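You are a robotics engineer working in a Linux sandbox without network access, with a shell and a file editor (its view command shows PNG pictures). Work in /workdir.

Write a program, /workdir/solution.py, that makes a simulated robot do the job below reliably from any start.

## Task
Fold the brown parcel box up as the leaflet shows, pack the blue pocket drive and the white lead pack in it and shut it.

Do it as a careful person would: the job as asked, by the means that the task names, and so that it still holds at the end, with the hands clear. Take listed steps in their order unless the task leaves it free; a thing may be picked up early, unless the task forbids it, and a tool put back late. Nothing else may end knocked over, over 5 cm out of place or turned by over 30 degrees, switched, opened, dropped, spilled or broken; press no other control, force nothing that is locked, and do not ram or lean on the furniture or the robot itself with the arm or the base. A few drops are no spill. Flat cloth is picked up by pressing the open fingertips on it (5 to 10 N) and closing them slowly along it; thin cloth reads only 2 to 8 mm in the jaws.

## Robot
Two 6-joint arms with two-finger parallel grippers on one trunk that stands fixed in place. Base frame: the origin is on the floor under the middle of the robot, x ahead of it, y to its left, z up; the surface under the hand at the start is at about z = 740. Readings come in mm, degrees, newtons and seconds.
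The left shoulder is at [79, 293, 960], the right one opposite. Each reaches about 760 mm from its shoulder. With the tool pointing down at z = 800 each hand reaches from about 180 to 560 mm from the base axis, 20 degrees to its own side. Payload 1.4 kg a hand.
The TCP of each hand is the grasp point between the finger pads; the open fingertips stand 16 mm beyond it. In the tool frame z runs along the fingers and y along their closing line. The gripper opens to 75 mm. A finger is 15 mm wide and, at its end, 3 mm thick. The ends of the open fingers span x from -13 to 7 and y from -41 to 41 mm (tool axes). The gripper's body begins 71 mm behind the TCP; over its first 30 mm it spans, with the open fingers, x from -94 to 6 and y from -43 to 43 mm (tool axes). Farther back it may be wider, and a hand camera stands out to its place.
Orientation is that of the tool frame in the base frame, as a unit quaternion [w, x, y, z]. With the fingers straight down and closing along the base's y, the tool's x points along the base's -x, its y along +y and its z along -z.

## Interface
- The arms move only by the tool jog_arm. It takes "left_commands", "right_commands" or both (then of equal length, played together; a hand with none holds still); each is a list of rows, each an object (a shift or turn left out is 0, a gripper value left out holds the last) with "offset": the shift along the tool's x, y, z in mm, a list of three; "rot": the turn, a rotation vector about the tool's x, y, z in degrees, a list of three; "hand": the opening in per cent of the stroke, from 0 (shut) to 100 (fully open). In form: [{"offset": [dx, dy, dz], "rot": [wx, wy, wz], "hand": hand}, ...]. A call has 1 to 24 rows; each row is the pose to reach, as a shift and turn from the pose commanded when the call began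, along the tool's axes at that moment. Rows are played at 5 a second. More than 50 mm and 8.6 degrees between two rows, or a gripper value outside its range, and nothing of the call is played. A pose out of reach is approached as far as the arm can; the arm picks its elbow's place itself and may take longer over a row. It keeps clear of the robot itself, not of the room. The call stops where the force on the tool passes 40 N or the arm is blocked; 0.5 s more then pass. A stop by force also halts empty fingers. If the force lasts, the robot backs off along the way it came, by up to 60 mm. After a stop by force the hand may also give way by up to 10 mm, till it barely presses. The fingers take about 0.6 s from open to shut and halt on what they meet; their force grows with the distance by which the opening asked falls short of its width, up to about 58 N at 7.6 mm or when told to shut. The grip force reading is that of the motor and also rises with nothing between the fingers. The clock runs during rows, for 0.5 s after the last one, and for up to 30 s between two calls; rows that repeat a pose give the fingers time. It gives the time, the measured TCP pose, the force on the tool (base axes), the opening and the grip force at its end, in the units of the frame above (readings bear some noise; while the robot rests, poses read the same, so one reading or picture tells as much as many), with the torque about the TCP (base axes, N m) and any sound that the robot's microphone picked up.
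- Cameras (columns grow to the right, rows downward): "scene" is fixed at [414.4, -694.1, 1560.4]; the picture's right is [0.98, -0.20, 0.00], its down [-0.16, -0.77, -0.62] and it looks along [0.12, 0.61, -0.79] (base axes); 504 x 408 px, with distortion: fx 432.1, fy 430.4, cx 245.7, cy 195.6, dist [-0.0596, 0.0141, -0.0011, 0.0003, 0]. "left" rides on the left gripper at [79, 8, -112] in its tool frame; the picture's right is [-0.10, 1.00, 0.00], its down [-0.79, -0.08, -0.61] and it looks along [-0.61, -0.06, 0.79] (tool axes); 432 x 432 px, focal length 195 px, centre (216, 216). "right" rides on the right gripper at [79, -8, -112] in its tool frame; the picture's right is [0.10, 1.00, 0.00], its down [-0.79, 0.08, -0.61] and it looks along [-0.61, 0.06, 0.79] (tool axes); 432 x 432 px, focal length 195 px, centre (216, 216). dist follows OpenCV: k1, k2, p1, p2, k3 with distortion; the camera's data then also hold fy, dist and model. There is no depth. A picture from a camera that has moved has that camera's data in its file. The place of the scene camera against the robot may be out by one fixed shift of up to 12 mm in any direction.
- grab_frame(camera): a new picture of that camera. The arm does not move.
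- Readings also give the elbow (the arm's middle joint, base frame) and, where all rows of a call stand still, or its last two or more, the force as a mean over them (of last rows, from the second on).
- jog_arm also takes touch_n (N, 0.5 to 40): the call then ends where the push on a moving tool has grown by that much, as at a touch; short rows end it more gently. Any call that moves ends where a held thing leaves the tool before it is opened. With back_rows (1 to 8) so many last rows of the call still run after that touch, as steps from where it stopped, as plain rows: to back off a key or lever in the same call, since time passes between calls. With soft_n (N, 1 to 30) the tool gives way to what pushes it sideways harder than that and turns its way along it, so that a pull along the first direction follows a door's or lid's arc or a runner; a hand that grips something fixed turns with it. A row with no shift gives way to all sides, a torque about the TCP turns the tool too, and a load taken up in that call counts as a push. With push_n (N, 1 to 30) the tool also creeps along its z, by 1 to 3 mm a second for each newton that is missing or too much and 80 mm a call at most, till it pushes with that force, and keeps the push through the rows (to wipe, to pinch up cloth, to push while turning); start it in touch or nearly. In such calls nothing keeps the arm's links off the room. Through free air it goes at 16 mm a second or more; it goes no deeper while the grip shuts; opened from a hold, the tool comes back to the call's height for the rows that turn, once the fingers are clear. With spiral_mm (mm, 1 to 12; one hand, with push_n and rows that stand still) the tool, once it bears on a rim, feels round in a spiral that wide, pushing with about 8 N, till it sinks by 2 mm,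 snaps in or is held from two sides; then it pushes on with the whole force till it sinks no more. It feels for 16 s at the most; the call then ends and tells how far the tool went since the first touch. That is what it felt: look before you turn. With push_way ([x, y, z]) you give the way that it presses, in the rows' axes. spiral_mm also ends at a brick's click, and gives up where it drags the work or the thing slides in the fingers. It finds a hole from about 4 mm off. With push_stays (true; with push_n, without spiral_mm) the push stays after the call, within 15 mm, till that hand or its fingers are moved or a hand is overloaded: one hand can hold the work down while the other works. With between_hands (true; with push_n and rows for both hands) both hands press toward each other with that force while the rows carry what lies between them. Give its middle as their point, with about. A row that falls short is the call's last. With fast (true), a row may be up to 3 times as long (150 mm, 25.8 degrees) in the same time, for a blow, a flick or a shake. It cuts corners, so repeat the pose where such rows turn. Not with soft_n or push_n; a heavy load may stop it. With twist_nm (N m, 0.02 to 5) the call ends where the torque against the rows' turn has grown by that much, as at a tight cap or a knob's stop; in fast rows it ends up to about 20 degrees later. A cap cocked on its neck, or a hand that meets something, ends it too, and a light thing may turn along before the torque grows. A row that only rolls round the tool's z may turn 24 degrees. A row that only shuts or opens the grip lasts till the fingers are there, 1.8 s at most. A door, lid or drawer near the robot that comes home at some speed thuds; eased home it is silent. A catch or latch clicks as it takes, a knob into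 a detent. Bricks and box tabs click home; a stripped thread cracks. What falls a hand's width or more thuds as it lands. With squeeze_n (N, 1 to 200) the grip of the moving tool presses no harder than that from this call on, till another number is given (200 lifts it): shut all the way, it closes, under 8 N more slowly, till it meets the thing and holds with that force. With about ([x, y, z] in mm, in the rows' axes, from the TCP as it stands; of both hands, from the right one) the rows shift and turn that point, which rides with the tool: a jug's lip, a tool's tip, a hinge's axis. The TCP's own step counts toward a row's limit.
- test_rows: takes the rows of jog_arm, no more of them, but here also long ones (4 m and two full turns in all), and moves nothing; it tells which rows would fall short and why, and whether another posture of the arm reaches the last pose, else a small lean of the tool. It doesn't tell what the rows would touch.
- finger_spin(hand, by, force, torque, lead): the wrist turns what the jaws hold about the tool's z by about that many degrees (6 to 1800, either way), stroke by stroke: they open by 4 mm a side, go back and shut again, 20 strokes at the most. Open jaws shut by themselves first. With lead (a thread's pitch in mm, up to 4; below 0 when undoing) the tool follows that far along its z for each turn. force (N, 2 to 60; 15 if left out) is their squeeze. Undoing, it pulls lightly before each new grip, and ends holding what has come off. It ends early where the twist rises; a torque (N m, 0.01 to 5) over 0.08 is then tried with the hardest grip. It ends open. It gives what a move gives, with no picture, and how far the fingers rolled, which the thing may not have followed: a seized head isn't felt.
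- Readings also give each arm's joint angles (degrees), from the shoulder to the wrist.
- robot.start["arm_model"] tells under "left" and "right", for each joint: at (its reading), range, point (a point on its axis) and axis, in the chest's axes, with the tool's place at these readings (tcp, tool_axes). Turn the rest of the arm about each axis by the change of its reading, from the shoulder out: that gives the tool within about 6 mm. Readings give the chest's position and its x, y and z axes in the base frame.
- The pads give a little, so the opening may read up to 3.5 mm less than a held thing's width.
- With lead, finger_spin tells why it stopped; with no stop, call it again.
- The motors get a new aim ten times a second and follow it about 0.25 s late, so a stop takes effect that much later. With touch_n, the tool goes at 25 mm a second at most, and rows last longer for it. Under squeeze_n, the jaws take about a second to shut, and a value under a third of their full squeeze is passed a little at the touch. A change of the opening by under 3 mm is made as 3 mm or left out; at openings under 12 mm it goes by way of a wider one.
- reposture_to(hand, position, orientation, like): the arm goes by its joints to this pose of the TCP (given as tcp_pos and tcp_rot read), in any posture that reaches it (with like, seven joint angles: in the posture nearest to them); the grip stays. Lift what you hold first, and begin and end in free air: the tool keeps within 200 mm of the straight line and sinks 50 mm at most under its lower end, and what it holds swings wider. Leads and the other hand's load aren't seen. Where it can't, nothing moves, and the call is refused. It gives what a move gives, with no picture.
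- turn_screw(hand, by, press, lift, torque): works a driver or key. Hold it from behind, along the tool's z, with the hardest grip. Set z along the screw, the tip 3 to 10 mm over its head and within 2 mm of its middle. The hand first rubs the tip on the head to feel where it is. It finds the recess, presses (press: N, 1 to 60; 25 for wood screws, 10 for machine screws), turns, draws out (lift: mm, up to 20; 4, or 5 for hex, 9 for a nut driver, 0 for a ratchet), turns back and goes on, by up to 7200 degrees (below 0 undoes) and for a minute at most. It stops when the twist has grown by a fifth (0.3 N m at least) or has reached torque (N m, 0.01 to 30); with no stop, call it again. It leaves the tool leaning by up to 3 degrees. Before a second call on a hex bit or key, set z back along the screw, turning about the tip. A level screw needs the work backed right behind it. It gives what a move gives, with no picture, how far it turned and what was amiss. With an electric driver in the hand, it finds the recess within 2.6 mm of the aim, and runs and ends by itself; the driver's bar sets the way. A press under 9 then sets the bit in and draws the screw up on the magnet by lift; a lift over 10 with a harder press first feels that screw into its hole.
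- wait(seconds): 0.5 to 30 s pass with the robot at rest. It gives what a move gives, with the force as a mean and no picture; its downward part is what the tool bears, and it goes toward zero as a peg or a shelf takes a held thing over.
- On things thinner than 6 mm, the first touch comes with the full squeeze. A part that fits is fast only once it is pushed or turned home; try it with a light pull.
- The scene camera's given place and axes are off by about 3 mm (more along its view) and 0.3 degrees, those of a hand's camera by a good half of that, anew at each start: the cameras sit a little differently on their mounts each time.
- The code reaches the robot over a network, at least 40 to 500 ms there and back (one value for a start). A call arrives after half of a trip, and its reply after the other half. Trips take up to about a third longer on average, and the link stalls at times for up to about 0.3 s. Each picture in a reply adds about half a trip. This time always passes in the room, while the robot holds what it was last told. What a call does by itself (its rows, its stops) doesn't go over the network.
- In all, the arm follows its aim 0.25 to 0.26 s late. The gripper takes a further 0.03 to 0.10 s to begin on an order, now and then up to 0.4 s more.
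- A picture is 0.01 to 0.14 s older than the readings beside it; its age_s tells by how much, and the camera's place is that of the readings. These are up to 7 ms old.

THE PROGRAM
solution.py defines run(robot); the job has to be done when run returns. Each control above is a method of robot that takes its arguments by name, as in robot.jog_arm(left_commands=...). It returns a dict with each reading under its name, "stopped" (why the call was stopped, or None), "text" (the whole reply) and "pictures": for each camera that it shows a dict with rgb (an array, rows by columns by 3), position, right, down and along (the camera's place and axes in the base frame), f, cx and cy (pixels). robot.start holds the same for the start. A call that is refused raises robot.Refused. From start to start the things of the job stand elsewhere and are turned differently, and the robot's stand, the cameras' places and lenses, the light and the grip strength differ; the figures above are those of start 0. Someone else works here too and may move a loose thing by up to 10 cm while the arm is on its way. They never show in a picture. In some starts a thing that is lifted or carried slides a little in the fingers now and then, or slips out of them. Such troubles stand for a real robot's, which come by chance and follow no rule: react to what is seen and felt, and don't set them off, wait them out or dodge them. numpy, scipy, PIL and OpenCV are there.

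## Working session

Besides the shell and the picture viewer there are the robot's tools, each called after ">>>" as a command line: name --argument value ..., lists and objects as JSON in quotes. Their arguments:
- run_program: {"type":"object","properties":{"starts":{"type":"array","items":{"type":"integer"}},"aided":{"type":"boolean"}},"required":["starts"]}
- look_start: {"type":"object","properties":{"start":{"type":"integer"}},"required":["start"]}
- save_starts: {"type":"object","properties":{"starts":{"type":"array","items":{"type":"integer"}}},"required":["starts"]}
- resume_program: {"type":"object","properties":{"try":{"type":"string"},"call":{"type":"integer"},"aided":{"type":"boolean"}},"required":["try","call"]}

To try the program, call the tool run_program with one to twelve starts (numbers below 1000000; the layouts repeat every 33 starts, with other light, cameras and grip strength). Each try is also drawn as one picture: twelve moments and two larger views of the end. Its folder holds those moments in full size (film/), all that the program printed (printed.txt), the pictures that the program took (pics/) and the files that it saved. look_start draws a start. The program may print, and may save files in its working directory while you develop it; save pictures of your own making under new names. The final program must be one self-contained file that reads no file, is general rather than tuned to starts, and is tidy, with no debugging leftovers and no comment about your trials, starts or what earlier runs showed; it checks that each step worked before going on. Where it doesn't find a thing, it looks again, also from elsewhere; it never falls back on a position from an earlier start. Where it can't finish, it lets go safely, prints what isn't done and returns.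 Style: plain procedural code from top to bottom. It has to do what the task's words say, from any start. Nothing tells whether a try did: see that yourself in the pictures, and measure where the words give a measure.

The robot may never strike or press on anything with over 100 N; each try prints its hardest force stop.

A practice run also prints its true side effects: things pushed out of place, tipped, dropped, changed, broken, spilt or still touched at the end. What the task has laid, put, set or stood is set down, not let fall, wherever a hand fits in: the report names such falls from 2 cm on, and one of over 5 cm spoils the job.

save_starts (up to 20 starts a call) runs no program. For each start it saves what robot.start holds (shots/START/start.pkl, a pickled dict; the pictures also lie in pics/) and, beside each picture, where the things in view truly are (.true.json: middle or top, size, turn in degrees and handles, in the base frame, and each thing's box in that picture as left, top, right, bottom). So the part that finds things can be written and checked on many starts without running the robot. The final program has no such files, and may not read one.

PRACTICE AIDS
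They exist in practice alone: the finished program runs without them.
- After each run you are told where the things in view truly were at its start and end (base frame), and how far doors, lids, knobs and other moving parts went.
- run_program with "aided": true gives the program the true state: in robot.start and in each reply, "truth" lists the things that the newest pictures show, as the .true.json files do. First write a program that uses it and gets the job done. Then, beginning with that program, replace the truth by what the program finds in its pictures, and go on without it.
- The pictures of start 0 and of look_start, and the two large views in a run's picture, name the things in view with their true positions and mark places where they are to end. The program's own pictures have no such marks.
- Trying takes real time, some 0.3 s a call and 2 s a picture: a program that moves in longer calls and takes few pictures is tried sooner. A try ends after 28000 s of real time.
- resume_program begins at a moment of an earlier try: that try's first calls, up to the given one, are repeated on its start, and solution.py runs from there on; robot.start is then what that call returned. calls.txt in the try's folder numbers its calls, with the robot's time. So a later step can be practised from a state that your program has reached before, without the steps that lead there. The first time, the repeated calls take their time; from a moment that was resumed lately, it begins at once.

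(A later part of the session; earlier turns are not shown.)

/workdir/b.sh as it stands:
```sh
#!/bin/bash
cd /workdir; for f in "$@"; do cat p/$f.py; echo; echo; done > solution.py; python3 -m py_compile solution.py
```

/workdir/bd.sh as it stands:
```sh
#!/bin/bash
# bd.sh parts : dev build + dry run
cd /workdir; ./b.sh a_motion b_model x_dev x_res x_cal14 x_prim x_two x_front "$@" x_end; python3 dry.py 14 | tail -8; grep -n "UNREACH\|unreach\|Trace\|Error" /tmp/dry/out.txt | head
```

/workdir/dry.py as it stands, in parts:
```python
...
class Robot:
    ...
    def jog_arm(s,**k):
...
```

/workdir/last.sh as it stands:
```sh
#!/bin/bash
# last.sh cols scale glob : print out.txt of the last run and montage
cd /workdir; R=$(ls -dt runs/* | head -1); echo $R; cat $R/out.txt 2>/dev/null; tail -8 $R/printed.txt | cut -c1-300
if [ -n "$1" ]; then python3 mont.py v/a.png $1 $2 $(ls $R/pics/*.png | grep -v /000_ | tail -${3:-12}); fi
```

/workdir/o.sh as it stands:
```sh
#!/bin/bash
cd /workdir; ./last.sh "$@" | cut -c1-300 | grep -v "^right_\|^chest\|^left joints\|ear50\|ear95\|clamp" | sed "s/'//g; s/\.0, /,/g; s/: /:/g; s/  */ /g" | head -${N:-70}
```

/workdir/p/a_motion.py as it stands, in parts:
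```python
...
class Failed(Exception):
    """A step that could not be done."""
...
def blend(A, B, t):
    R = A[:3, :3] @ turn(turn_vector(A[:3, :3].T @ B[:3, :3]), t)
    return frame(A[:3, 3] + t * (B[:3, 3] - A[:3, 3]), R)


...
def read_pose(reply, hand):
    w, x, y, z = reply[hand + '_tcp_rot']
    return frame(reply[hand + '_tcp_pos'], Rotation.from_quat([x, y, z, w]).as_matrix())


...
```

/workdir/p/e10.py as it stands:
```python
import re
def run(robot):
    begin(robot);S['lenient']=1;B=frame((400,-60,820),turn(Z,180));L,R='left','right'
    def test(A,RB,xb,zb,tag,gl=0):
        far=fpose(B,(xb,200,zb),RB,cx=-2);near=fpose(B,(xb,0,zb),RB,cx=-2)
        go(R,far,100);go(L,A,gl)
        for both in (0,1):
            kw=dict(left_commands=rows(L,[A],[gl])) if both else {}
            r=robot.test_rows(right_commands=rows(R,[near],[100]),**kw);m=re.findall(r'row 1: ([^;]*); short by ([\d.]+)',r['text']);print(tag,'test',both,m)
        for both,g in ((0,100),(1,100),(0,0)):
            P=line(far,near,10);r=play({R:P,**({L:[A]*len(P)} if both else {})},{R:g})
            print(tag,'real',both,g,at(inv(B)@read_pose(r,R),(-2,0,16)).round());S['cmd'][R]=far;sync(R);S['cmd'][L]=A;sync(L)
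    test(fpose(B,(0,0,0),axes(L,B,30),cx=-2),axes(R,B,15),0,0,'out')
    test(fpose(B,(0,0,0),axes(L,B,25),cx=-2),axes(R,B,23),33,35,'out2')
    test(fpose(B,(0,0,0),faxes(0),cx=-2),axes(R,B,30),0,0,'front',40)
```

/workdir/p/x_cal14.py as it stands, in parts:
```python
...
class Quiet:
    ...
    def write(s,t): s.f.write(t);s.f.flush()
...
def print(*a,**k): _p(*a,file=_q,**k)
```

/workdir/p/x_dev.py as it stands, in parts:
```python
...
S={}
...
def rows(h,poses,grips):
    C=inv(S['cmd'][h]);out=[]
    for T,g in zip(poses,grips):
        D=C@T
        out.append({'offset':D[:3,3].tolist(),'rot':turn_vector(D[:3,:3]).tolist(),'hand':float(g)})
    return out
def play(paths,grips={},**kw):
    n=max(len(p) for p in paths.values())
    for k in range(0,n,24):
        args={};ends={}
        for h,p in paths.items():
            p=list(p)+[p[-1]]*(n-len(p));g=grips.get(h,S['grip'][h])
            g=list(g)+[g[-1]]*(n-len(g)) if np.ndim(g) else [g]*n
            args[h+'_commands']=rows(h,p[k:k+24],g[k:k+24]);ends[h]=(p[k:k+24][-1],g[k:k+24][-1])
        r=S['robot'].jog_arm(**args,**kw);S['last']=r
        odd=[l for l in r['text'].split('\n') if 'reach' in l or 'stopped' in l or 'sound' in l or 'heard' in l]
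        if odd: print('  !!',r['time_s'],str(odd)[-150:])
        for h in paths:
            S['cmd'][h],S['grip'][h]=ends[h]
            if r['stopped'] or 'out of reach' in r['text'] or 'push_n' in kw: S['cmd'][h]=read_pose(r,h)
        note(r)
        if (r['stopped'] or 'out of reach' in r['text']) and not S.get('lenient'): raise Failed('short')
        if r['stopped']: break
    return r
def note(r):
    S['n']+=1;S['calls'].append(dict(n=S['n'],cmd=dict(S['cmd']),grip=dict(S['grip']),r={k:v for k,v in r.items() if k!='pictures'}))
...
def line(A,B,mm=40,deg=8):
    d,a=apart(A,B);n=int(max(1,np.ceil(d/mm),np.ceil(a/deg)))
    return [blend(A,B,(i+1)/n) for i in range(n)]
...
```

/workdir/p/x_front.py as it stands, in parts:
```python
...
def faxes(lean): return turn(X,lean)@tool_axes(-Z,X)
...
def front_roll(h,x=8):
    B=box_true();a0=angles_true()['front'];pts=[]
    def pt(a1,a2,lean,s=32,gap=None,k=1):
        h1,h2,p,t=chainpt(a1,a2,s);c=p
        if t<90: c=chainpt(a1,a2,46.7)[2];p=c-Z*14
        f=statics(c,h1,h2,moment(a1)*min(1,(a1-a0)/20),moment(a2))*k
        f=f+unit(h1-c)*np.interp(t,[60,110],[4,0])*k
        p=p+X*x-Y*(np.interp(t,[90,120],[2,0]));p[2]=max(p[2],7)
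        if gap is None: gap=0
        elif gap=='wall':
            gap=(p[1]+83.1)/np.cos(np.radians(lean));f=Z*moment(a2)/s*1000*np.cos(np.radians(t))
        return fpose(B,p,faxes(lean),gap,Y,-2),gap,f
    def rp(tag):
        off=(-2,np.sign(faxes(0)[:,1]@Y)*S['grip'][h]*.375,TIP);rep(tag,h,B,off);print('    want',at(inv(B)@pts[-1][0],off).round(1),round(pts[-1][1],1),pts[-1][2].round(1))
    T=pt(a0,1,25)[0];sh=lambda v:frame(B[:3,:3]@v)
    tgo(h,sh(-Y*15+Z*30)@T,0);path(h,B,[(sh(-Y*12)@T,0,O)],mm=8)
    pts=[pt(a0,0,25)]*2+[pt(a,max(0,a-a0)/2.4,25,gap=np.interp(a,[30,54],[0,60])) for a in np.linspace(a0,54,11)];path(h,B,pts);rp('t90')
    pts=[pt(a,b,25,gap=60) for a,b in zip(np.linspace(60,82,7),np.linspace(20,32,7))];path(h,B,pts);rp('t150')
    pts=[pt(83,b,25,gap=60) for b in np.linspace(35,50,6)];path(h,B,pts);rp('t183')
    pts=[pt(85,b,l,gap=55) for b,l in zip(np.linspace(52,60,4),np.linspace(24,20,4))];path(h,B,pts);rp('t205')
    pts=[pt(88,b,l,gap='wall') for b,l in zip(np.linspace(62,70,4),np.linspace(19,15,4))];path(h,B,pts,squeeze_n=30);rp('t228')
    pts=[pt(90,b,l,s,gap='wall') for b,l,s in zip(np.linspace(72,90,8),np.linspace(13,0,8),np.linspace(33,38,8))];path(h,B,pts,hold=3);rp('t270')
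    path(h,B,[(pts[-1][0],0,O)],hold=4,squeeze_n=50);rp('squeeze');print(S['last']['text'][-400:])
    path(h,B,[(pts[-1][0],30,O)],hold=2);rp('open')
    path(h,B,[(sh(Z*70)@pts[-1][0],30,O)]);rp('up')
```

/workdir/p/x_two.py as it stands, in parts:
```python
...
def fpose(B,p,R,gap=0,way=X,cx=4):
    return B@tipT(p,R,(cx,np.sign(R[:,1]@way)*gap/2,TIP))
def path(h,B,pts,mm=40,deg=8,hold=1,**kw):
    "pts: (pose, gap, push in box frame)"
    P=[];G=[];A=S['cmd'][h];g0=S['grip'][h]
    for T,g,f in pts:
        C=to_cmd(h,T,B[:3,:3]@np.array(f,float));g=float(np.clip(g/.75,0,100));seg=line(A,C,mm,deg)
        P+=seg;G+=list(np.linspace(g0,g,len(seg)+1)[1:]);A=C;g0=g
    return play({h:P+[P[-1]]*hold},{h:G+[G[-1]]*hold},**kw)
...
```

```bash
cd /workdir; ./o.sh 3 1.5 3
```

```text
runs/028_start14
158 t90 l tip [ 8. -114.5 78.3] cmd [ 6.9 -107.8 82.4] F [ 2.4 -3.3 3. ] gap 59.4 (409,-83,741,176,0) {inner:11.4, top:19.3, bear+:84.3, bear-:83.8, front:56.2, fear+:83.3, side+:82.4, side-:85.8, fear-:85.5}
 want [ 8. -114.8 79.6] 60.0 [ 0. 3.1 -1.4]
159 t150 l tip [ 8.4 -58.3 76.1] cmd [ 6.7 -53.5 77. ] F [ 5.5 -6. 2.7] gap 59.2 (409,-83,741,176,0) {top:28.9, inner:14.8, front:91.2, bear+:84.3, bear-:83.8, fear+:95.8, fear-:104,side+:81.2, side-:85.4}
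 want [ 8. -60. 75.3] 60 [ 0. 3.1 -2.2]
160 t183 l tip [ 8.3 -48.4 57.7] cmd [ 7.2 -50.8 49.8] F [ 0.3 -1.9 7.4] gap 59.6 (409,-83,741,176,0) {top:57.8, inner:21.6, front:91.3, fear+:98.7, bear+:84.3, bear-:83.8, fear-:104.8, side+:83.3, side-:85.2}
 want [ 8. -51. 54.9] 60 [ 0. 2.3 -5.1]
161 t205 l tip [ 8.2 -48.2 42.2] cmd [ 7.2 -53.6 33.8] F [-3.3 -0.5 5.3] gap 54.7 (409,-83,741,176,0) {top:55.6, front:90.8, inner:57.2, fear+:95.5, bear+:84.3, bear-:83.8, fear-:97.3, side+:85.2, side-:86.0}
 want [ 8. -50.7 42. ] 55 [ 0. 1.7 -7.1]
 !! 646.4 [stopped in row 5 (left hand):the held thing left the tool; the commanded pose is now the measured one]
Traceback (most recent call last):
 File "solution.py", line 562, in run
 try:_run(robot)
 ~~~~^^^^^^^
 File "solution.py", line 557, in run
 front_roll(L);snap(scene);snap(left);snap(right)
 ~~~~~~~~~~^^^
 File "solution.py", line 547, in front_roll
 pts=[pt(88,b,l,gap=wall) for b,l in zip(np.linspace(62,70,4),np.linspace(19,15,4))];path(h,B,pts,squeeze_n=30);rp(t228)
 ~~~~^^^^^^^^^^^^^^^^^^^^^^
 File "solution.py", line 453, in path
 return play({h:P+[P[-1]]*hold},{h:G+[G[-1]]*hold},**kw)
 File "solution.py", line 301, in play
 if (r[stopped] or out of reach in r[text]) and not S.get(lenient):raise Failed(short)
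 ^^^^^^^^^^^^^^^^^^^^^
<run_path>.Failed:short

ls: cannot access 'runs/028_start14/pics/*.png': No such file or directory
Traceback (most recent call last):
  File "/workdir/mont.py", line 14, in <module>
    mont(fs,out,cols,sc,[f.split('/')[-1][:-4] for f in fs])
    ~~~~^^^^^^^^^^^^^^^^^^^^^^^^^^^^^^^^^^^^^^^^^^^^^^^^^^^^
  File "/workdir/mont.py", line 5, in mont
    h=max(i.shape[0] for i in ims);w=max(i.shape[1] for i in ims)
ValueError: max() iterable argument is empty
```

```bash
cd /workdir; python3 - <<'EOF'
s=open('p/x_dev.py').read()
a=s.index("def play(");b=s.index("def note(")
s=s[:a]+'''import re
def play(paths,grips={},**kw):
    n=max(len(p) for p in paths.values());P={};G={}
    for h,p in paths.items():
        P[h]=list(p)+[p[-1]]*(n-len(p));g=grips.get(h,S['grip'][h])
        G[h]=list(g)+[g[-1]]*(n-len(g)) if np.ndim(g) else [g]*n
    while True:
        extra=max(len(line(S['cmd'][h],P[h][0],49,8.5)) for h in P)
        for h in P:
            P[h]=[blend(S['cmd'][h],P[h][0],(i+1)/extra) for i in range(extra-1)]+P[h];G[h]=[G[h][0]]*(extra-1)+G[h]
        r=S['robot'].jog_arm(**{h+'_commands':rows(h,P[h][:24],G[h][:24]) for h in P},**kw);S['last']=r
        odd=[l for l in r['text'].split('\\n') if 'reach' in l or 'stopped' in l or 'sound' in l or 'heard' in l]
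        if odd: print('  !!',r['time_s'],str(odd)[-150:])
        done=min(24,len(P[h]));slip=r['stopped'] and 'left the tool' in r['text']
        if slip: done=int(re.search(r'stopped in row (\\d+)',r['text']).group(1))-1
        for h in paths:
            S['cmd'][h],S['grip'][h]=P[h][max(done-1,0)],G[h][max(done-1,0)]
            if r['stopped'] or 'out of reach' in r['text'] or 'push_n' in kw: S['cmd'][h]=read_pose(r,h)
            P[h],G[h]=P[h][done:],G[h][done:]
        note(r)
        if (r['stopped'] or 'out of reach' in r['text']) and not slip:
            if not S.get('lenient'): raise Failed('short')
            break
        if not P[h]: break
    return r
'''+s[b:]
open('p/x_dev.py','w').write(s)
EOF
./bd.sh e9
```

```text
 0
dry: calls 16 time 23
```

>>> resume_program --try "027_start14" --call 260 --aided true

```text
start 14: the program ran to its end; ended at 655 s after 15 calls; force stops 0; side effects: carton is still touched; picture: runs/029_start14/film.png
truly, at the start (base frame, mm): brown parcel box middle [457.0, -95.0, 741.0], turned -170.0 degrees; blue pocket drive middle [451.0, 251.0, 748.0], turned 68.0 degrees; brown parcel box inside top [458.0, -97.0, 743.0], turned -170.0 degrees; white lead pack middle [299.0, 215.0, 750.0], turned -19.0 degrees; brown parcel box right side middle [350.0, -114.0, 741.0], turned to 0.0 degrees (shut 90.0, open 0.0); brown parcel box right front ear middle [332.0, -8.0, 741.0], turned to -0.0 degrees (shut 90.0, open 0.0); brown parcel box front wall middle [439.0, 9.0, 741.0], turned to -0.0 degrees (shut 90.0, open 0.0); brown parcel box right back ear middle [368.0, -218.0, 741.0], turned to 0.0 degrees (shut 90.0, open 0.0); brown parcel box wall top middle [435.0, 37.0, 741.0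], turned to -0.0 degrees (shut 90.0, open 0.0); brown parcel box inner wall middle [430.0, 64.0, 741.0], turned to 0.0 degrees (shut 90.0, open 0.0); brown parcel box back wall middle [475.0, -200.0, 741.0], turned to -0.0 degrees (shut 90.0, open 0.0); brown parcel box left side middle [565.0, -77.0, 741.0], turned to 0.0 degrees (shut 90.0, open 0.0); brown parcel box left front ear middle [546.0, 29.0, 741.0], turned to -0.0 degrees (shut 90.0, open 0.0); brown parcel box right lid wing middle [396.0, -320.0, 741.0], turned to 0.0 degrees (shut 90.0, open 0.0); brown parcel box left back ear middle [582.0, -181.0, 741.0], turned to 0.0 degrees (shut 90.0, open 0.0); brown parcel box lid middle [493.0, -300.0, 741.0], turned to 0.0 degrees (shut 90.0, open 0.0)
truly, at the end (base frame, mm): brown parcel box middle [409.0, -84.0, 741.0], turned 176.0 degrees; blue pocket drive middle [451.0, 251.0, 748.0], turned 68.0 degrees; brown parcel box inside top [409.0, -85.0, 743.0], turned 176.0 degrees; white lead pack middle [299.0, 215.0, 750.0], turned -19.0 degrees; brown parcel box inner wall middle [416.0, 9.0, 801.0], turned to 46.5 degrees (shut 90.0, open 0.0); brown parcel box back wall middle [402.0, -190.0, 742.0], turned to 0.4 degrees (shut 90.0, open 0.0); brown parcel box wall top middle [417.0, 28.0, 783.0], turned to 44.7 degrees (shut 90.0, open 0.0); brown parcel box left back ear middle [461.0, -169.0, 766.0], turned to 83.8 degrees (shut 90.0, open 0.0); brown parcel box right back ear middle [344.0, -160.0, 769.0], turned to 84.3 degrees (shut 90.0, open 0.0); brown parcel box front wall middle [416.0, 13.0, 761.0], turned to 51.2 degrees (shut 90.0, open 0.0); brown parcel box right front ear middle [357.0, 2.0, 770.0], turned to 83.6 degrees (shut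 90.0, open 0.0); brown parcel box left front ear middle [470.0, -9.0, 767.0], turned to 89.5 degrees (shut 90.0, open 0.0); brown parcel box left side middle [494.0, -89.0, 766.0], turned to 88.9 degrees (shut 90.0, open 0.0); brown parcel box right side middle [322.0, -78.0, 766.0], turned to 82.5 degrees (shut 90.0, open 0.0); brown parcel box lid middle [395.0, -290.0, 742.0], turned to -0.4 degrees (shut 90.0, open 0.0); brown parcel box right lid wing middle [297.0, -287.0, 742.0], turned to 0.3 degrees (shut 90.0, open 0.0)
truly, parts that move: brown parcel box right side turns from 90 (shut) to 0 (open) degrees: 0 at the start, 0 to 88.8 on the way, 82.5 at the end; brown parcel box right front ear turns from 90 (shut) to 0 (open) degrees: -0 at the start, -0 to 98.7 on the way, 83.6 at the end; brown parcel box front wall turns from 90 (shut) to 0 (open) degrees: -0 at the start, -0 to 91.3 on the way, 51.2 at the end; brown parcel box right back ear turns from 90 (shut) to 0 (open) degrees: 0 at the start, 0 to 84.3 on the way, 84.3 at the end; brown parcel box wall top turns from 90 (shut) to 0 (open) degrees: -0 at the start, -0.1 to 83.7 on the way, 44.7 at the end; brown parcel box inner wall turns from 90 (shut) to 0 (open) degrees: 0 at the start, 0 to 89.5 on the way, 46.5 at the end; brown parcel box back wall turns from 90 (shut) to 0 (open) degrees: -0 at the start, -0 to 0.4 on the way, 0.4 at the end; brown parcel box left side turns from 90 (shut) to 0 (open) degrees: 0 at the start, 0 to 88.9 on the way, 88.9 at the end
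```

```bash
cd /workdir; ./o.sh 3 1.5 3
```

```text
runs/029_start14
158 t90 l tip [ 8. -114.5 78.3] cmd [ 6.9 -107.8 82.4] F [ 2.4 -3.3 3. ] gap 59.4 (409,-83,741,176,0) {inner:11.4, top:19.3, bear+:84.3, bear-:83.8, front:56.2, fear+:83.3, side+:82.4, side-:85.8, fear-:85.5}
 want [ 8. -114.8 79.6] 60.0 [ 0. 3.1 -1.4]
159 t150 l tip [ 8.4 -58.3 76.1] cmd [ 6.7 -53.5 77. ] F [ 5.5 -6. 2.7] gap 59.2 (409,-83,741,176,0) {top:28.9, inner:14.8, front:91.2, bear+:84.3, bear-:83.8, fear+:95.8, fear-:104,side+:81.2, side-:85.4}
 want [ 8. -60. 75.3] 60 [ 0. 3.1 -2.2]
160 t183 l tip [ 8.3 -48.4 57.7] cmd [ 7.2 -50.8 49.8] F [ 0.3 -1.9 7.4] gap 59.6 (409,-83,741,176,0) {top:57.8, inner:21.6, front:91.3, fear+:98.7, bear+:84.3, bear-:83.8, fear-:104.8, side+:83.3, side-:85.2}
 want [ 8. -51. 54.9] 60 [ 0. 2.3 -5.1]
161 t205 l tip [ 8.2 -48.2 42.2] cmd [ 7.2 -53.6 33.8] F [-3.3 -0.5 5.3] gap 54.7 (409,-83,741,176,0) {top:55.6, front:90.8, inner:57.2, fear+:95.5, bear+:84.3, bear-:83.8, fear-:97.3, side+:85.2, side-:86.0}
 want [ 8. -50.7 42. ] 55 [ 0. 1.7 -7.1]
162 t228 l tip [ 8.2 -55.4 27.6] cmd [ 7.9 -60. 23.5] F [ 2.9 -3.4 5.6] gap 29.5 (409,-83,741,176,0) {top:76.8, inner:64.3, front:87.5, fear+:89.5, bear+:84.3, fear-:89.5, bear-:83.8, side+:87.8, side-:87.9}
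 want [ 8. -54.6 30.2] 29.5 [-0. -0. -5.1]
163 t270 l tip [ 8.4 -68.4 17.9] cmd [ 8.2 -73. 12.6] F [ 1.9 -5.1 8.2] gap 17.5 (409,-83,741,176,0) {inner:80.5, front:89.4, top:83.7, fear+:90.2, bear+:84.3, fear-:89.9, bear-:83.8, side+:88.8, side-:88.9}
 want [ 8. -73.4 12.5] 9.7 [-0. -0. -0.]
164 squeeze l tip [ 8.4 -73.6 17.7] cmd [ 8.2 -77.9 12.6] F [ 2.2 -6.3 8.4] gap 15.7 (409,-83,741,176,0) {inner:89.5, front:90.4, top:77.2, fear+:90.7, bear+:84.3, fear-:89.9, bear-:83.8, side+:88.6, side-:88.9}
 want [ 8. -78.2 12.5] 9.7 [-0. -0. -0.]
.6]
165 open l tip [ 8.5 -57.9 13.2] cmd [ 8.2 -62.9 12.6] F [ 3.4 -2.9 2.7] gap 30.6 (409,-83,741,176,0) {inner:80.7, front:88,top:75.8, fear+:89.4, bear+:84.3, fear-:89.5, bear-:83.8, side+:88.4, side-:88.9}
 want [ 8. -63.2 12.5] 9.7 [-0. -0. -0.]
166 up l tip [ 9.9 -61.8 79. ] cmd [ 8.2 -62.9 82.6] F [ 4.9 -3.3 -1.1] gap 30.4 (409,-84,741,176,0) {inner:46.5, top:44.7, bear-:83.8, bear+:84.3, front:51.2, fear+:83.7, fear-:89.5, side-:88.9, side+:82.5}
 want [ 8. -63.2 12.5] 9.7 [-0. -0. -0.]
```

```bash
cd /workdir; python3 - <<'EOF'
s=open('p/x_front.py').read()
a=s.index("    pts=[pt(83,b,25,gap=60)")
s=s[:a]+'''    pts=[pt(83,b,25,36,gap=60) for b in np.linspace(35,50,6)];path(h,B,pts);rp('t183')
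    pts=[pt(85,b,l,38,gap=55) for b,l in zip(np.linspace(52,60,4),np.linspace(24,18,4))];path(h,B,pts);rp('t205')
    pts=[pt(88,b,l,40,gap='wall') for b,l in zip(np.linspace(62,70,4),np.linspace(15,5,4))];path(h,B,pts,squeeze_n=30);rp('t228')
    def low(gap,z,lean=0,f=0): return fpose(B,(x,-83.1+gap,z),faxes(lean),gap,Y,-2),gap,-Z*f
    pts=[low(41,z,l,f) for z,l,f in ((16,2,5),(10,0,5),(6,0,4),(4,0,2))];path(h,B,pts,hold=2);rp('low')
    pts=[low(g,5) for g in np.linspace(38,18,6)];path(h,B,pts,hold=2,squeeze_n=200);rp('18');print(S['last']['left_grasp_force'])
    pts=[low(g,5) for g in np.linspace(15,9.7,3)];pts[-1]=(pts[-1][0],0,O);path(h,B,pts,hold=4);rp('squeeze');print(S['last']['left_grasp_force'])
    path(h,B,[(pts[-1][0],30,O)],hold=2);rp('open')
    path(h,B,[(sh(Z*70)@pts[-1][0],30,O)]);rp('up')
'''
open('p/x_front.py','w').write(s)
s=open('p/x_dev.py').read()
s=s.replace("'sound' in l or 'heard' in l","'sound' in l or 'heard' in l or 'click' in l")
open('p/x_dev.py','w').write(s)
EOF
./bd.sh e9
```

```text
 0
dry: calls 17 time 25
```

>>> resume_program --try "027_start14" --call 260 --aided true

```text
start 14: the program ran to its end; ended at 655 s after 13 calls; force stops 1, the hardest at 40 N; side effects: carton is still touched; carton front is still touched; carton inner is still touched; picture: runs/030_start14/film.png
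truly, at the start (base frame, mm): brown parcel box middle [457.0, -95.0, 741.0], turned -170.0 degrees; blue pocket drive middle [451.0, 251.0, 748.0], turned 68.0 degrees; brown parcel box inside top [458.0, -97.0, 743.0], turned -170.0 degrees; white lead pack middle [299.0, 215.0, 750.0], turned -19.0 degrees; brown parcel box right side middle [350.0, -114.0, 741.0], turned to 0.0 degrees (shut 90.0, open 0.0); brown parcel box right front ear middle [332.0, -8.0, 741.0], turned to -0.0 degrees (shut 90.0, open 0.0); brown parcel box front wall middle [439.0, 9.0, 741.0], turned to -0.0 degrees (shut 90.0, open 0.0); brown parcel box right back ear middle [368.0, -218.0, 741.0], turned to 0.0 degrees (shut 90.0, open 0.0); brown parcel box wall top middle [435.0, 37.0, 741.0], turned to -0.0 degrees (shut 90.0, open 0.0); brown parcel box inner wall middle [430.0, 64.0, 741.0], turned to 0.0 degrees (shut 90.0, open 0.0); brown parcel box back wall middle [475.0, -200.0, 741.0], turned to -0.0 degrees (shut 90.0, open 0.0); brown parcel box left side middle [565.0, -77.0, 741.0], turned to 0.0 degrees (shut 90.0, open 0.0); brown parcel box left front ear middle [546.0, 29.0, 741.0], turned to -0.0 degrees (shut 90.0, open 0.0); brown parcel box right lid wing middle [396.0, -320.0, 741.0], turned to 0.0 degrees (shut 90.0, open 0.0); brown parcel box left back ear middle [582.0, -181.0, 741.0], turned to 0.0 degrees (shut 90.0, open 0.0); brown parcel box lid middle [493.0, -300.0, 741.0], turned to 0.0 degrees (shut 90.0, open 0.0)
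truly, at the end (base frame, mm): brown parcel box middle [418.0, -50.0, 766.0], turned 177.0 degrees; blue pocket drive middle [451.0, 251.0, 748.0], turned 68.0 degrees; brown parcel box inside top [418.0, -52.0, 767.0], turned 177.0 degrees; white lead pack middle [299.0, 215.0, 750.0], turned -19.0 degrees; brown parcel box front wall middle [421.0, 28.0, 806.0], turned to 84.7 degrees (shut 90.0, open 0.0); brown parcel box inner wall middle [419.0, 7.0, 819.0], turned to 121.4 degrees (shut 90.0, open 0.0); brown parcel box wall top middle [420.0, 24.0, 834.0], turned to 8.8 degrees (shut 90.0, open 0.0); brown parcel box right front ear middle [365.0, 25.0, 804.0], turned to 89.1 degrees (shut 90.0, open 0.0); brown parcel box back wall middle [414.0, -154.0, 748.0], turned to 6.7 degrees (shut 90.0, open 0.0); brown parcel box right back ear middle [357.0, -131.0, 773.0], turned to 84.1 degrees (shut 90.0, open 0.0); brown parcel box left front ear middle [476.0, 20.0, 808.0], turned to 89.1 degrees (shut 90.0, open 0.0); brown parcel box left back ear middle [471.0, -137.0, 776.0], turned to 83.5 degrees (shut 90.0, open 0.0); brown parcel box right side middle [333.0, -51.0, 787.0], turned to 88.4 degrees (shut 90.0, open 0.0); brown parcel box left side middle [502.0, -59.0, 792.0], turned to 88.4 degrees (shut 90.0, open 0.0); brown parcel box lid middle [409.0, -255.0, 745.0], turned to 3.9 degrees (shut 90.0, open 0.0); brown parcel box right lid wing middle [311.0, -254.0, 742.0], turned to 1.0 degrees (shut 90.0, open 0.0)
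truly, parts that move: brown parcel box right side turns from 90 (shut) to 0 (open) degrees: 0 at the start, 0 to 88.4 on the way, 88.4 at the end; brown parcel box right front ear turns from 90 (shut) to 0 (open) degrees: -0 at the start, -0 to 97.6 on the way, 89.1 at the end; brown parcel box front wall turns from 90 (shut) to 0 (open) degrees: -0 at the start, -0 to 91.4 on the way, 84.7 at the end; brown parcel box right back ear turns from 90 (shut) to 0 (open) degrees: 0 at the start, 0 to 84.3 on the way, 84.1 at the end; brown parcel box wall top turns from 90 (shut) to 0 (open) degrees: -0 at the start, -0.1 to 47.9 on the way, 8.8 at the end; brown parcel box inner wall turns from 90 (shut) to 0 (open) degrees: 0 at the start, 0 to 121.6 on the way, 121.4 at the end; brown parcel box back wall turns from 90 (shut) to 0 (open) degrees: -0 at the start, -0 to 6.7 on the way, 6.7 at the end; brown parcel box left side turns from 90 (shut) to 0 (open) degrees: 0 at the start, 0 to 88.4 on the way, 88.4 at the end
```

```bash
cd /workdir; ./o.sh 3 1.5 3
```

```text
runs/030_start14
158 t90 l tip [ 7.8 -113.7 78.9] cmd [ 6.9 -107.8 82.4] F [ 1.4 -3.1 2.7] gap 60.3 (409,-83,741,176,0) {inner:11.8, top:22.7, bear+:84.3, bear-:83.8, front:55.3, fear+:83.3, side+:82.4, side-:85.8, fear-:85.5}
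 want [ 8. -114.8 79.6] 60.0 [ 0. 3.1 -1.4]
159 t150 l tip [ 7.9 -57.8 76.2] cmd [ 6.7 -53.5 77. ] F [ 3.3 -5.1 3.2] gap 60.1 (409,-83,741,176,0) {top:29.9, inner:14.4, front:91.1, bear+:84.3, bear-:83.8, fear+:94.6, fear-:101.4, side+:81.2, side-:85.5}
 want [ 8. -60. 75.3] 60 [ 0. 3.1 -2.2]
160 t183 l tip [ 8.2 -47.5 55.8] cmd [ 7.2 -46.2 50.4] F [-1.3 -3.7 7.3] gap 60.5 (409,-83,741,176,0) {top:45.6, inner:40.4, front:91.4, fear+:97.6, bear+:84.3, bear-:83.8, fear-:107.3, side+:81.6, side-:85.2}
 want [ 8. -47. 54.6] 60 [ 0. 2.3 -4.6]
161 t205 l tip [ 8.1 -42.8 38.5] cmd [ 7. -46.6 32.8] F [ 3.6 -3.3 4.8] gap 55.4 (409,-83,741,176,0) {top:45.3, inner:70,front:90.8, fear+:94.3, bear+:84.3, fear-:96.7, bear-:83.8, side+:83.9, side-:85.5}
 want [ 8. -45.3 39.5] 55 [ 0. 1.7 -6.2]
162 t228 l tip [ 7.8 -49.8 23.5] cmd [ 7.2 -51.3 19.7] F [ 4. -3.1 4.2] gap 33.3 (409,-83,741,176,0) {inner:93.4, top:47.9, front:88.1, fear+:89.4, bear+:84.3, fear-:89.4, bear-:83.8, side+:85.5, side-:85.6}
 want [ 8. -49.2 24.3] 34.0 [-0. -0. -4.1]
163 low l tip [ 7.5 -42.2 2.4] cmd [ 7.6 -42.3 1.9] F [ 3.5 -2.4 1.8] gap 41.0 (409,-83,741,176,0) {front:86.3, inner:93.6, top:36.9, fear+:89.1, bear+:84.3, bear-:83.8, fear-:89.1, side+:85.5, side-:85.7}
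 want [ 8. -42.1 4. ] 41 [-0. -0. -2.]
164 18 l tip [ 6. -58.6 2.7] cmd [ 8.2 -64.7 5.1] F [-4.9 9.7 0.7] gap 37.4 (409,-83,741,176,0) {front:87.5, inner:118.2, top:12.7, fear+:89.2, bear+:84.3, fear-:89.2, bear-:83.8, side+:85.9, side-:86.0}
 want [ 8. -65.1 5. ] 18.0 [-0. -0. -0.]
48.5
165 squeeze l tip [ 5.8 -68.6 2.8] cmd [ 8.2 -77.9 5.1] F [-1.5 10.8 -0.9] gap 37.3 (409,-83,741,176,0) {front:86.9, inner:119,top:12.3, fear+:89.2, bear+:84.3, fear-:89.2, bear-:83.8, side+:86.6, side-:86.6}
 want [ 8. -78.2 5. ] 0 [0. 0. 0.]
48.8
166 open l tip [ 5.6 -53.8 3. ] cmd [ 8.2 -62.9 5.1] F [-3.4 10.9 -1.1] gap 36.9 (409,-83,741,176,0) {front:86.5, inner:119.4, top:12.2, fear+:89.2, bear+:84.3, fear-:89.2, bear-:83.8, side+:87,side-:87.0}
 want [ 8. -63.2 5. ] 0 [0. 0. 0.]
 !! 655.0 row 3 (left hand):the force on the tool passed its limit at 40 N (the readings are from after the stop); the commanded pose is now the measured one]
Traceback (most recent call last):
 File "solution.py", line 571, in run
 try:_run(robot)
 ~~~~^^^^^^^
 File "solution.py", line 566, in run
 front_roll(L);snap(scene);snap(left);snap(right)
 ~~~~~~~~~~^^^
 File "solution.py", line 560, in front_roll
 path(h,B,[(sh(Z*70)@pts[-1][0],30,O)]);rp(up)
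 ~~~~^^^^^^^^^^^^^^^^^^^^^^^^^^^^^^^^^^
 File "solution.py", line 460, in path
 return play({h:P+[P[-1]]*hold},{h:G+[G[-1]]*hold},**kw)
 File "solution.py", line 307, in play
 if not S.get(lenient):raise Failed(short)
 ^^^^^^^^^^^^^^^^^^^^^
<run_path>.Failed:short

ls: cannot access 'runs/030_start14/pics/*.png': No such file or directory
Traceback (most recent call last):
  File "/workdir/mont.py", line 14, in <module>
    mont(fs,out,cols,sc,[f.split('/')[-1][:-4] for f in fs])
    ~~~~^^^^^^^^^^^^^^^^^^^^^^^^^^^^^^^^^^^^^^^^^^^^^^^^^^^^
  File "/workdir/mont.py", line 5, in mont
    h=max(i.shape[0] for i in ims);w=max(i.shape[1] for i in ims)
ValueError: max() iterable argument is empty
```

```bash
cd /workdir; python3 - <<'EOF'
s=open('p/x_front.py').read()
a=s.index("    pts=[pt(83,b,25,36,gap=60)")
s=s[:a]+'''    pts=[pt(83,b,25,gap=60) for b in np.linspace(35,50,6)];path(h,B,pts);rp('t183')
    pts=[pt(85,b,l,gap=55) for b,l in zip(np.linspace(52,60,4),np.linspace(24,20,4))];path(h,B,pts);rp('t205')
    pts=[pt(88,b,l,gap='wall') for b,l in zip(np.linspace(62,70,4),np.linspace(19,15,4))];path(h,B,pts,squeeze_n=30);rp('t228')
    pts=[pt(90,b,l,s,gap='wall') for b,l,s in zip(np.linspace(72,84,6),np.linspace(13,0,6),np.linspace(33,38,6))];path(h,B,pts,hold=3);rp('t258')
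    def low(gap,z,lean=0,f=0): return fpose(B,(x,-83.1+gap,z),faxes(lean),gap,Y,-2),gap,-Z*f
    pts=[low(g,z,0,f) for g,z,f in ((22,12,2),(27,9,4),(28,6,6),(28,4,8),(28,4,2))];path(h,B,pts,hold=2);rp('low')
    pts=[low(g,4.5) for g in np.linspace(25,9.7,4)];pts[-1]=(pts[-1][0],0,O);path(h,B,pts,hold=5,squeeze_n=200);rp('squeeze');print(S['last']['left_grasp_force'])
    pts=[low(g,5) for g in (20,30,45,60)];path(h,B,pts,hold=2);rp('open')
    path(h,B,[(sh(Z*70)@pts[-1][0],60,O)]);rp('up')
'''
open('p/x_front.py','w').write(s)
EOF
./bd.sh e9
```

```text
 0
dry: calls 17 time 26
```

>>> resume_program --try "027_start14" --call 260 --aided true

```text
start 14: the program ran to its end; ended at 658 s after 16 calls; force stops 0; side effects: carton is still touched; picture: runs/031_start14/film.png
truly, at the start (base frame, mm): brown parcel box middle [457.0, -95.0, 741.0], turned -170.0 degrees; blue pocket drive middle [451.0, 251.0, 748.0], turned 68.0 degrees; brown parcel box inside top [458.0, -97.0, 743.0], turned -170.0 degrees; white lead pack middle [299.0, 215.0, 750.0], turned -19.0 degrees; brown parcel box right side middle [350.0, -114.0, 741.0], turned to 0.0 degrees (shut 90.0, open 0.0); brown parcel box right front ear middle [332.0, -8.0, 741.0], turned to -0.0 degrees (shut 90.0, open 0.0); brown parcel box front wall middle [439.0, 9.0, 741.0], turned to -0.0 degrees (shut 90.0, open 0.0); brown parcel box right back ear middle [368.0, -218.0, 741.0], turned to 0.0 degrees (shut 90.0, open 0.0); brown parcel box wall top middle [435.0, 37.0, 741.0], turned to -0.0 degrees (shut 90.0, open 0.0); brown parcel box inner wall middle [430.0, 64.0, 741.0], turned to 0.0 degrees (shut 90.0, open 0.0); brown parcel box back wall middle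 [475.0, -200.0, 741.0], turned to -0.0 degrees (shut 90.0, open 0.0); brown parcel box left side middle [565.0, -77.0, 741.0], turned to 0.0 degrees (shut 90.0, open 0.0); brown parcel box left front ear middle [546.0, 29.0, 741.0], turned to -0.0 degrees (shut 90.0, open 0.0); brown parcel box right lid wing middle [396.0, -320.0, 741.0], turned to 0.0 degrees (shut 90.0, open 0.0); brown parcel box left back ear middle [582.0, -181.0, 741.0], turned to 0.0 degrees (shut 90.0, open 0.0); brown parcel box lid middle [493.0, -300.0, 741.0], turned to 0.0 degrees (shut 90.0, open 0.0)
truly, at the end (base frame, mm): brown parcel box middle [409.0, -84.0, 741.0], turned 176.0 degrees; blue pocket drive middle [451.0, 251.0, 748.0], turned 68.0 degrees; brown parcel box inside top [409.0, -85.0, 743.0], turned 176.0 degrees; brown parcel box inner wall middle [415.0, 4.0, 795.0], turned to 57.1 degrees (shut 90.0, open 0.0); brown parcel box back wall middle [402.0, -190.0, 742.0], turned to 0.4 degrees (shut 90.0, open 0.0); brown parcel box left back ear middle [460.0, -169.0, 766.0], turned to 83.8 degrees (shut 90.0, open 0.0); brown parcel box right back ear middle [344.0, -160.0, 769.0], turned to 84.3 degrees (shut 90.0, open 0.0); brown parcel box wall top middle [417.0, 28.0, 783.0], turned to 50.6 degrees (shut 90.0, open 0.0); brown parcel box front wall middle [416.0, 13.0, 761.0], turned to 51.2 degrees (shut 90.0, open 0.0); brown parcel box right front ear middle [357.0, 2.0, 770.0], turned to 83.6 degrees (shut 90.0, open 0.0); brown parcel box left front ear middle [469.0, -9.0, 766.0], turned to 89.6 degrees (shut 90.0, open 0.0); brown parcel box left side middle [493.0, -89.0, 766.0], turned to 89.8 degrees (shut 90.0, open 0.0); brown parcel box right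 side middle [322.0, -78.0, 766.0], turned to 82.5 degrees (shut 90.0, open 0.0); brown parcel box lid middle [395.0, -290.0, 742.0], turned to -0.4 degrees (shut 90.0, open 0.0); brown parcel box right lid wing middle [297.0, -287.0, 742.0], turned to 0.3 degrees (shut 90.0, open 0.0); brown parcel box left lid wing middle [493.0, -300.0, 742.0], turned to 0.2 degrees (shut 90.0, open 0.0)
truly, parts that move: brown parcel box right side turns from 90 (shut) to 0 (open) degrees: 0 at the start, 0 to 89.8 on the way, 82.5 at the end; brown parcel box right front ear turns from 90 (shut) to 0 (open) degrees: -0 at the start, -0 to 98.7 on the way, 83.6 at the end; brown parcel box front wall turns from 90 (shut) to 0 (open) degrees: -0 at the start, -0 to 91.2 on the way, 51.2 at the end; brown parcel box right back ear turns from 90 (shut) to 0 (open) degrees: 0 at the start, 0 to 84.3 on the way, 84.3 at the end; brown parcel box wall top turns from 90 (shut) to 0 (open) degrees: -0 at the start, -0.1 to 95.3 on the way, 50.6 at the end; brown parcel box inner wall turns from 90 (shut) to 0 (open) degrees: 0 at the start, 0 to 110.5 on the way, 57.1 at the end; brown parcel box back wall turns from 90 (shut) to 0 (open) degrees: -0 at the start, -0 to 0.4 on the way, 0.4 at the end; brown parcel box left side turns from 90 (shut) to 0 (open) degrees: 0 at the start, 0 to 89.8 on the way, 89.8 at the end
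```

```bash
cd /workdir; ./o.sh 3 1.5 3 | grep -v want
```

```text
runs/031_start14
158 t90 l tip [ 8.1 -112.9 79.9] cmd [ 6.9 -107.8 82.4] F [-3.6 -0.9 0.3] gap 60.3 (409,-83,741,176,0) {inner:10,top:17.5, bear+:84.3, bear-:83.8, front:59.3, fear+:83.3, side+:82.4, side-:85.8, fear-:85.5}
159 t150 l tip [ 8.6 -58.8 76.9] cmd [ 6.7 -53.5 77. ] F [ 1.6 -4.5 3.1] gap 60.3 (409,-83,741,176,0) {top:28.2, inner:14.6, front:91.1, bear+:84.3, bear-:83.8, fear+:94.8, fear-:101.8, side+:81.2, side-:85.5}
160 t183 l tip [ 8.4 -48. 57. ] cmd [ 7.2 -50.8 49.8] F [ 2.7 -3. 6.3] gap 60.5 (409,-83,741,176,0) {top:60.3, inner:19.8, front:91.2, fear+:98.7, bear+:84.3, bear-:83.8, fear-:103.6, side+:83.7, side-:85.2}
161 t205 l tip [ 8.3 -48.8 43.1] cmd [ 7.2 -53.6 33.8] F [ 2.8 -3.5 8.9] gap 54.5 (409,-83,741,176,0) {top:61.2, front:90.8, inner:48.2, fear+:96.2, bear+:84.3, bear-:83.8, fear-:96.1, side+:85.9, side-:85.8}
162 t228 l tip [ 8.1 -55.5 28.2] cmd [ 7.9 -60. 23.5] F [ 2.5 -1.9 6. ] gap 29.5 (409,-83,741,176,0) {top:89.2, inner:50.2, front:87.7, fear+:89.4, bear+:84.3, fear-:89.5, bear-:83.8, side+:89,side-:89.0}
163 t258 l tip [ 8. -63.8 18.4] cmd [ 7.7 -65.6 12.8] F [ 2.1 -4.7 9.2] gap 19.4 (409,-83,741,176,0) {inner:69.3, front:88.8, top:91.8, fear+:89.7, bear+:84.3, fear-:89.5, bear-:83.8, side+:89.3, side-:89.3}
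164 low l tip [ 7.8 -55.1 2.2] cmd [ 7.6 -55.3 2. ] F [ 3.5 -4.8 1.1] gap 26.8 (409,-83,741,176,0) {inner:63.5, front:88.7, top:95.3, fear+:89.5, bear+:84.3, fear-:89.5, bear-:83.8, side+:89.8, side-:89.8}
165 squeeze l tip [ 7.2 -78.3 3.1] cmd [ 8.2 -77.9 4.6] F [-4.5 2.7 0. ] gap 8.8 (409,-83,741,176,0) {front:90,inner:110.5, top:69.6, fear+:89.6, bear+:84.3, fear-:89.6, bear-:83.8, side+:88.3, side-:89.8}
20.7
166 open l tip [ 8.1 -28. 4.8] cmd [ 8.2 -22.7 5.1] F [-0.9 -1.5 1.4] gap 60.5 (409,-83,741,176,0) {front:80.2, inner:58.7, top:52.3, fear+:88.2, bear+:84.3, bear-:83.8, fear-:89.6, side+:85,side-:89.8}
167 up l tip [ 9.5 -26. 71.9] cmd [ 8.2 -22.7 75.1] F [-5.7 3.4 -1.2] gap 60.3 (409,-84,741,176,0) {inner:57.1, bear-:83.8, bear+:84.3, top:50.6, front:51.2, fear+:83.7, fear-:89.6, side-:89.8, side+:82.5}
```

```bash
cd /workdir; python3 - <<'EOF'
import pickle
for run in ('029','031'):
  C=pickle.load(open(f'runs/{run}_start14/calls.pkl','rb'))
  for c in C:
    r=c['r']
    if 'left_finger_gap' in r: print(run,c['n'],r['time_s'],r['left_finger_gap'],r['left_grasp_force'],c['grip']['left'],r['left_moment'])
for c in C:
    if c['n']==165: print(c['r']['text'][:900]); print([t for t in c['r']['truth'] if 'inner' in t['name'] or 'top' in t['name']])
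EOF
ls runs/031_start14/film
```

```text
029 155 630.5 75.1 0.1 100.0 [-0.01, -0.02, 0.0]
029 156 631.9 0.0 40.2 0 [0.04, 0.03, 0.06]
029 157 633.7 0.0 40.3 0.0 [0.02, 0.03, 0.01]
029 158 637.4 59.4 0.1 80.0 [0.05, -0.01, 0.01]
029 159 639.8 59.2 0.0 80.0 [-0.19, 0.0, 0.02]
029 160 642.0 59.6 0.7 80.0 [-0.14, 0.1, 0.02]
029 161 643.9 54.7 0.6 73.33333333333333 [-0.29, 0.13, -0.04]
029 162 645.6 29.5 1.2 39.38046083514594 [-0.13, 0.05, -0.01]
029 163 648.7 17.5 30.3 12.933333333333337 [-0.71, 0.14, 0.08]
029 164 650.5 15.7 53.0 0.0 [-0.94, 0.15, 0.19]
029 165 652.0 30.6 0.8 40.0 [-0.08, 0.07, -0.02]
029 166 653.5 30.4 0.0 40.0 [-0.05, 0.02, 0.01]
031 155 630.5 75.1 0.1 100.0 [0.05, 0.01, 0.02]
031 156 631.9 0.0 40.1 0 [0.02, 0.01, 0.03]
031 157 633.7 0.0 40.3 0.0 [0.02, 0.03, 0.01]
031 158 637.3 60.3 0.0 80.0 [0.03, -0.02, 0.0]
031 159 639.7 60.3 0.0 80.0 [-0.14, 0.05, -0.03]
031 160 641.9 60.5 1.2 80.0 [-0.2, 0.04, 0.01]
031 161 643.7 54.5 0.1 73.33333333333333 [-0.32, 0.1, -0.04]
031 162 645.5 29.5 0.7 39.38046083514594 [-0.11, 0.08, 0.03]
031 163 648.1 19.4 14.3 23.374883134857328 [-0.55, 0.11, 0.06]
031 164 650.3 26.8 1.2 37.333333333333336 [-0.16, 0.08, 0.03]
031 165 652.9 8.8 20.7 0.0 [0.08, 0.04, 0.0]
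031 166 654.8 60.5 0.7 80.0 [-0.03, 0.09, 0.01]
031 167 656.2 60.3 0.1 80.0 [0.04, -0.03, -0.07]
time_s: 652.9
left_tcp_pos: [407.1, -7.6, 760.7]
left_tcp_rot: [0.02, 0.032, 0.999, 0.039]
left_contact_force: [4.3, -3.0, 0.0]
left_mean force: [5.97, -4.92, -0.69]
left_moment: [0.08, 0.04, 0.0]
left_finger_gap: 8.8
left_grasp_force: 20.7
left_joint angles: [40.1, 65.5, 0.0, 53.8, 61.7, 94.8, 36.5]
left_elbow: [259.1, 133.1, 1069.9]
right_tcp_pos: [402.0, -127.3, 761.2]
right_tcp_rot: [-0.236, 0.68, -0.668, -0.19]
right_contact_force: [-1.2, -0.7, 23.5]
right_mean force: [-0.84, -1.01, 24.05]
right_moment: [-0.1, 0.21, -0.06]
right_finger_gap: 0.0
right_grasp_force: 12.9
right_joint angles: [18.8, 32.6, 0.0, 119.7, 11.3, 58.3, -67.5]
right_elbow: [214.0, -247.9, 1181.9]
left joints allow a turn about the tool's z of: [50.0, -80.0]
chest position: [-0.4, 0.1, 960.2]
chest axes: [[1.0, 0.0, 0.0003], [0.0, 1.0, -0.0001], [-0.0003, 0.0001, 1.0]]
[{'name': 'brown parcel box inner wall', 'centre': [415.0, -8.0, 769.0], 'handles': [[415.0, -8.0, 753.0]], 'moves': 'turns', 'axis': [1.0, -0.07, 0.0], 'pivot': [415.0, -8.0, 793.0], 'now': 110.5, 'shut_open': [90.0, 0.0]}, {'name': 'brown parcel box wall top', 'centre': [415.0, -5.0, 792.0], 'moves': 'turns', 'axis': [1.0, -0.07, 0.0], 'pivot': [415.0, -2.0, 790.0], 'now': 69.6, 'shut_open': [90.0, 0.0]}]
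00_627s.png
01_627s.png
02_627s.png
03_657s.png
04_657s.png
05_657s.png
06_657s.png
07_657s.png
08_657s.png
09_658s.png
10_658s.png
11_658s.png
```

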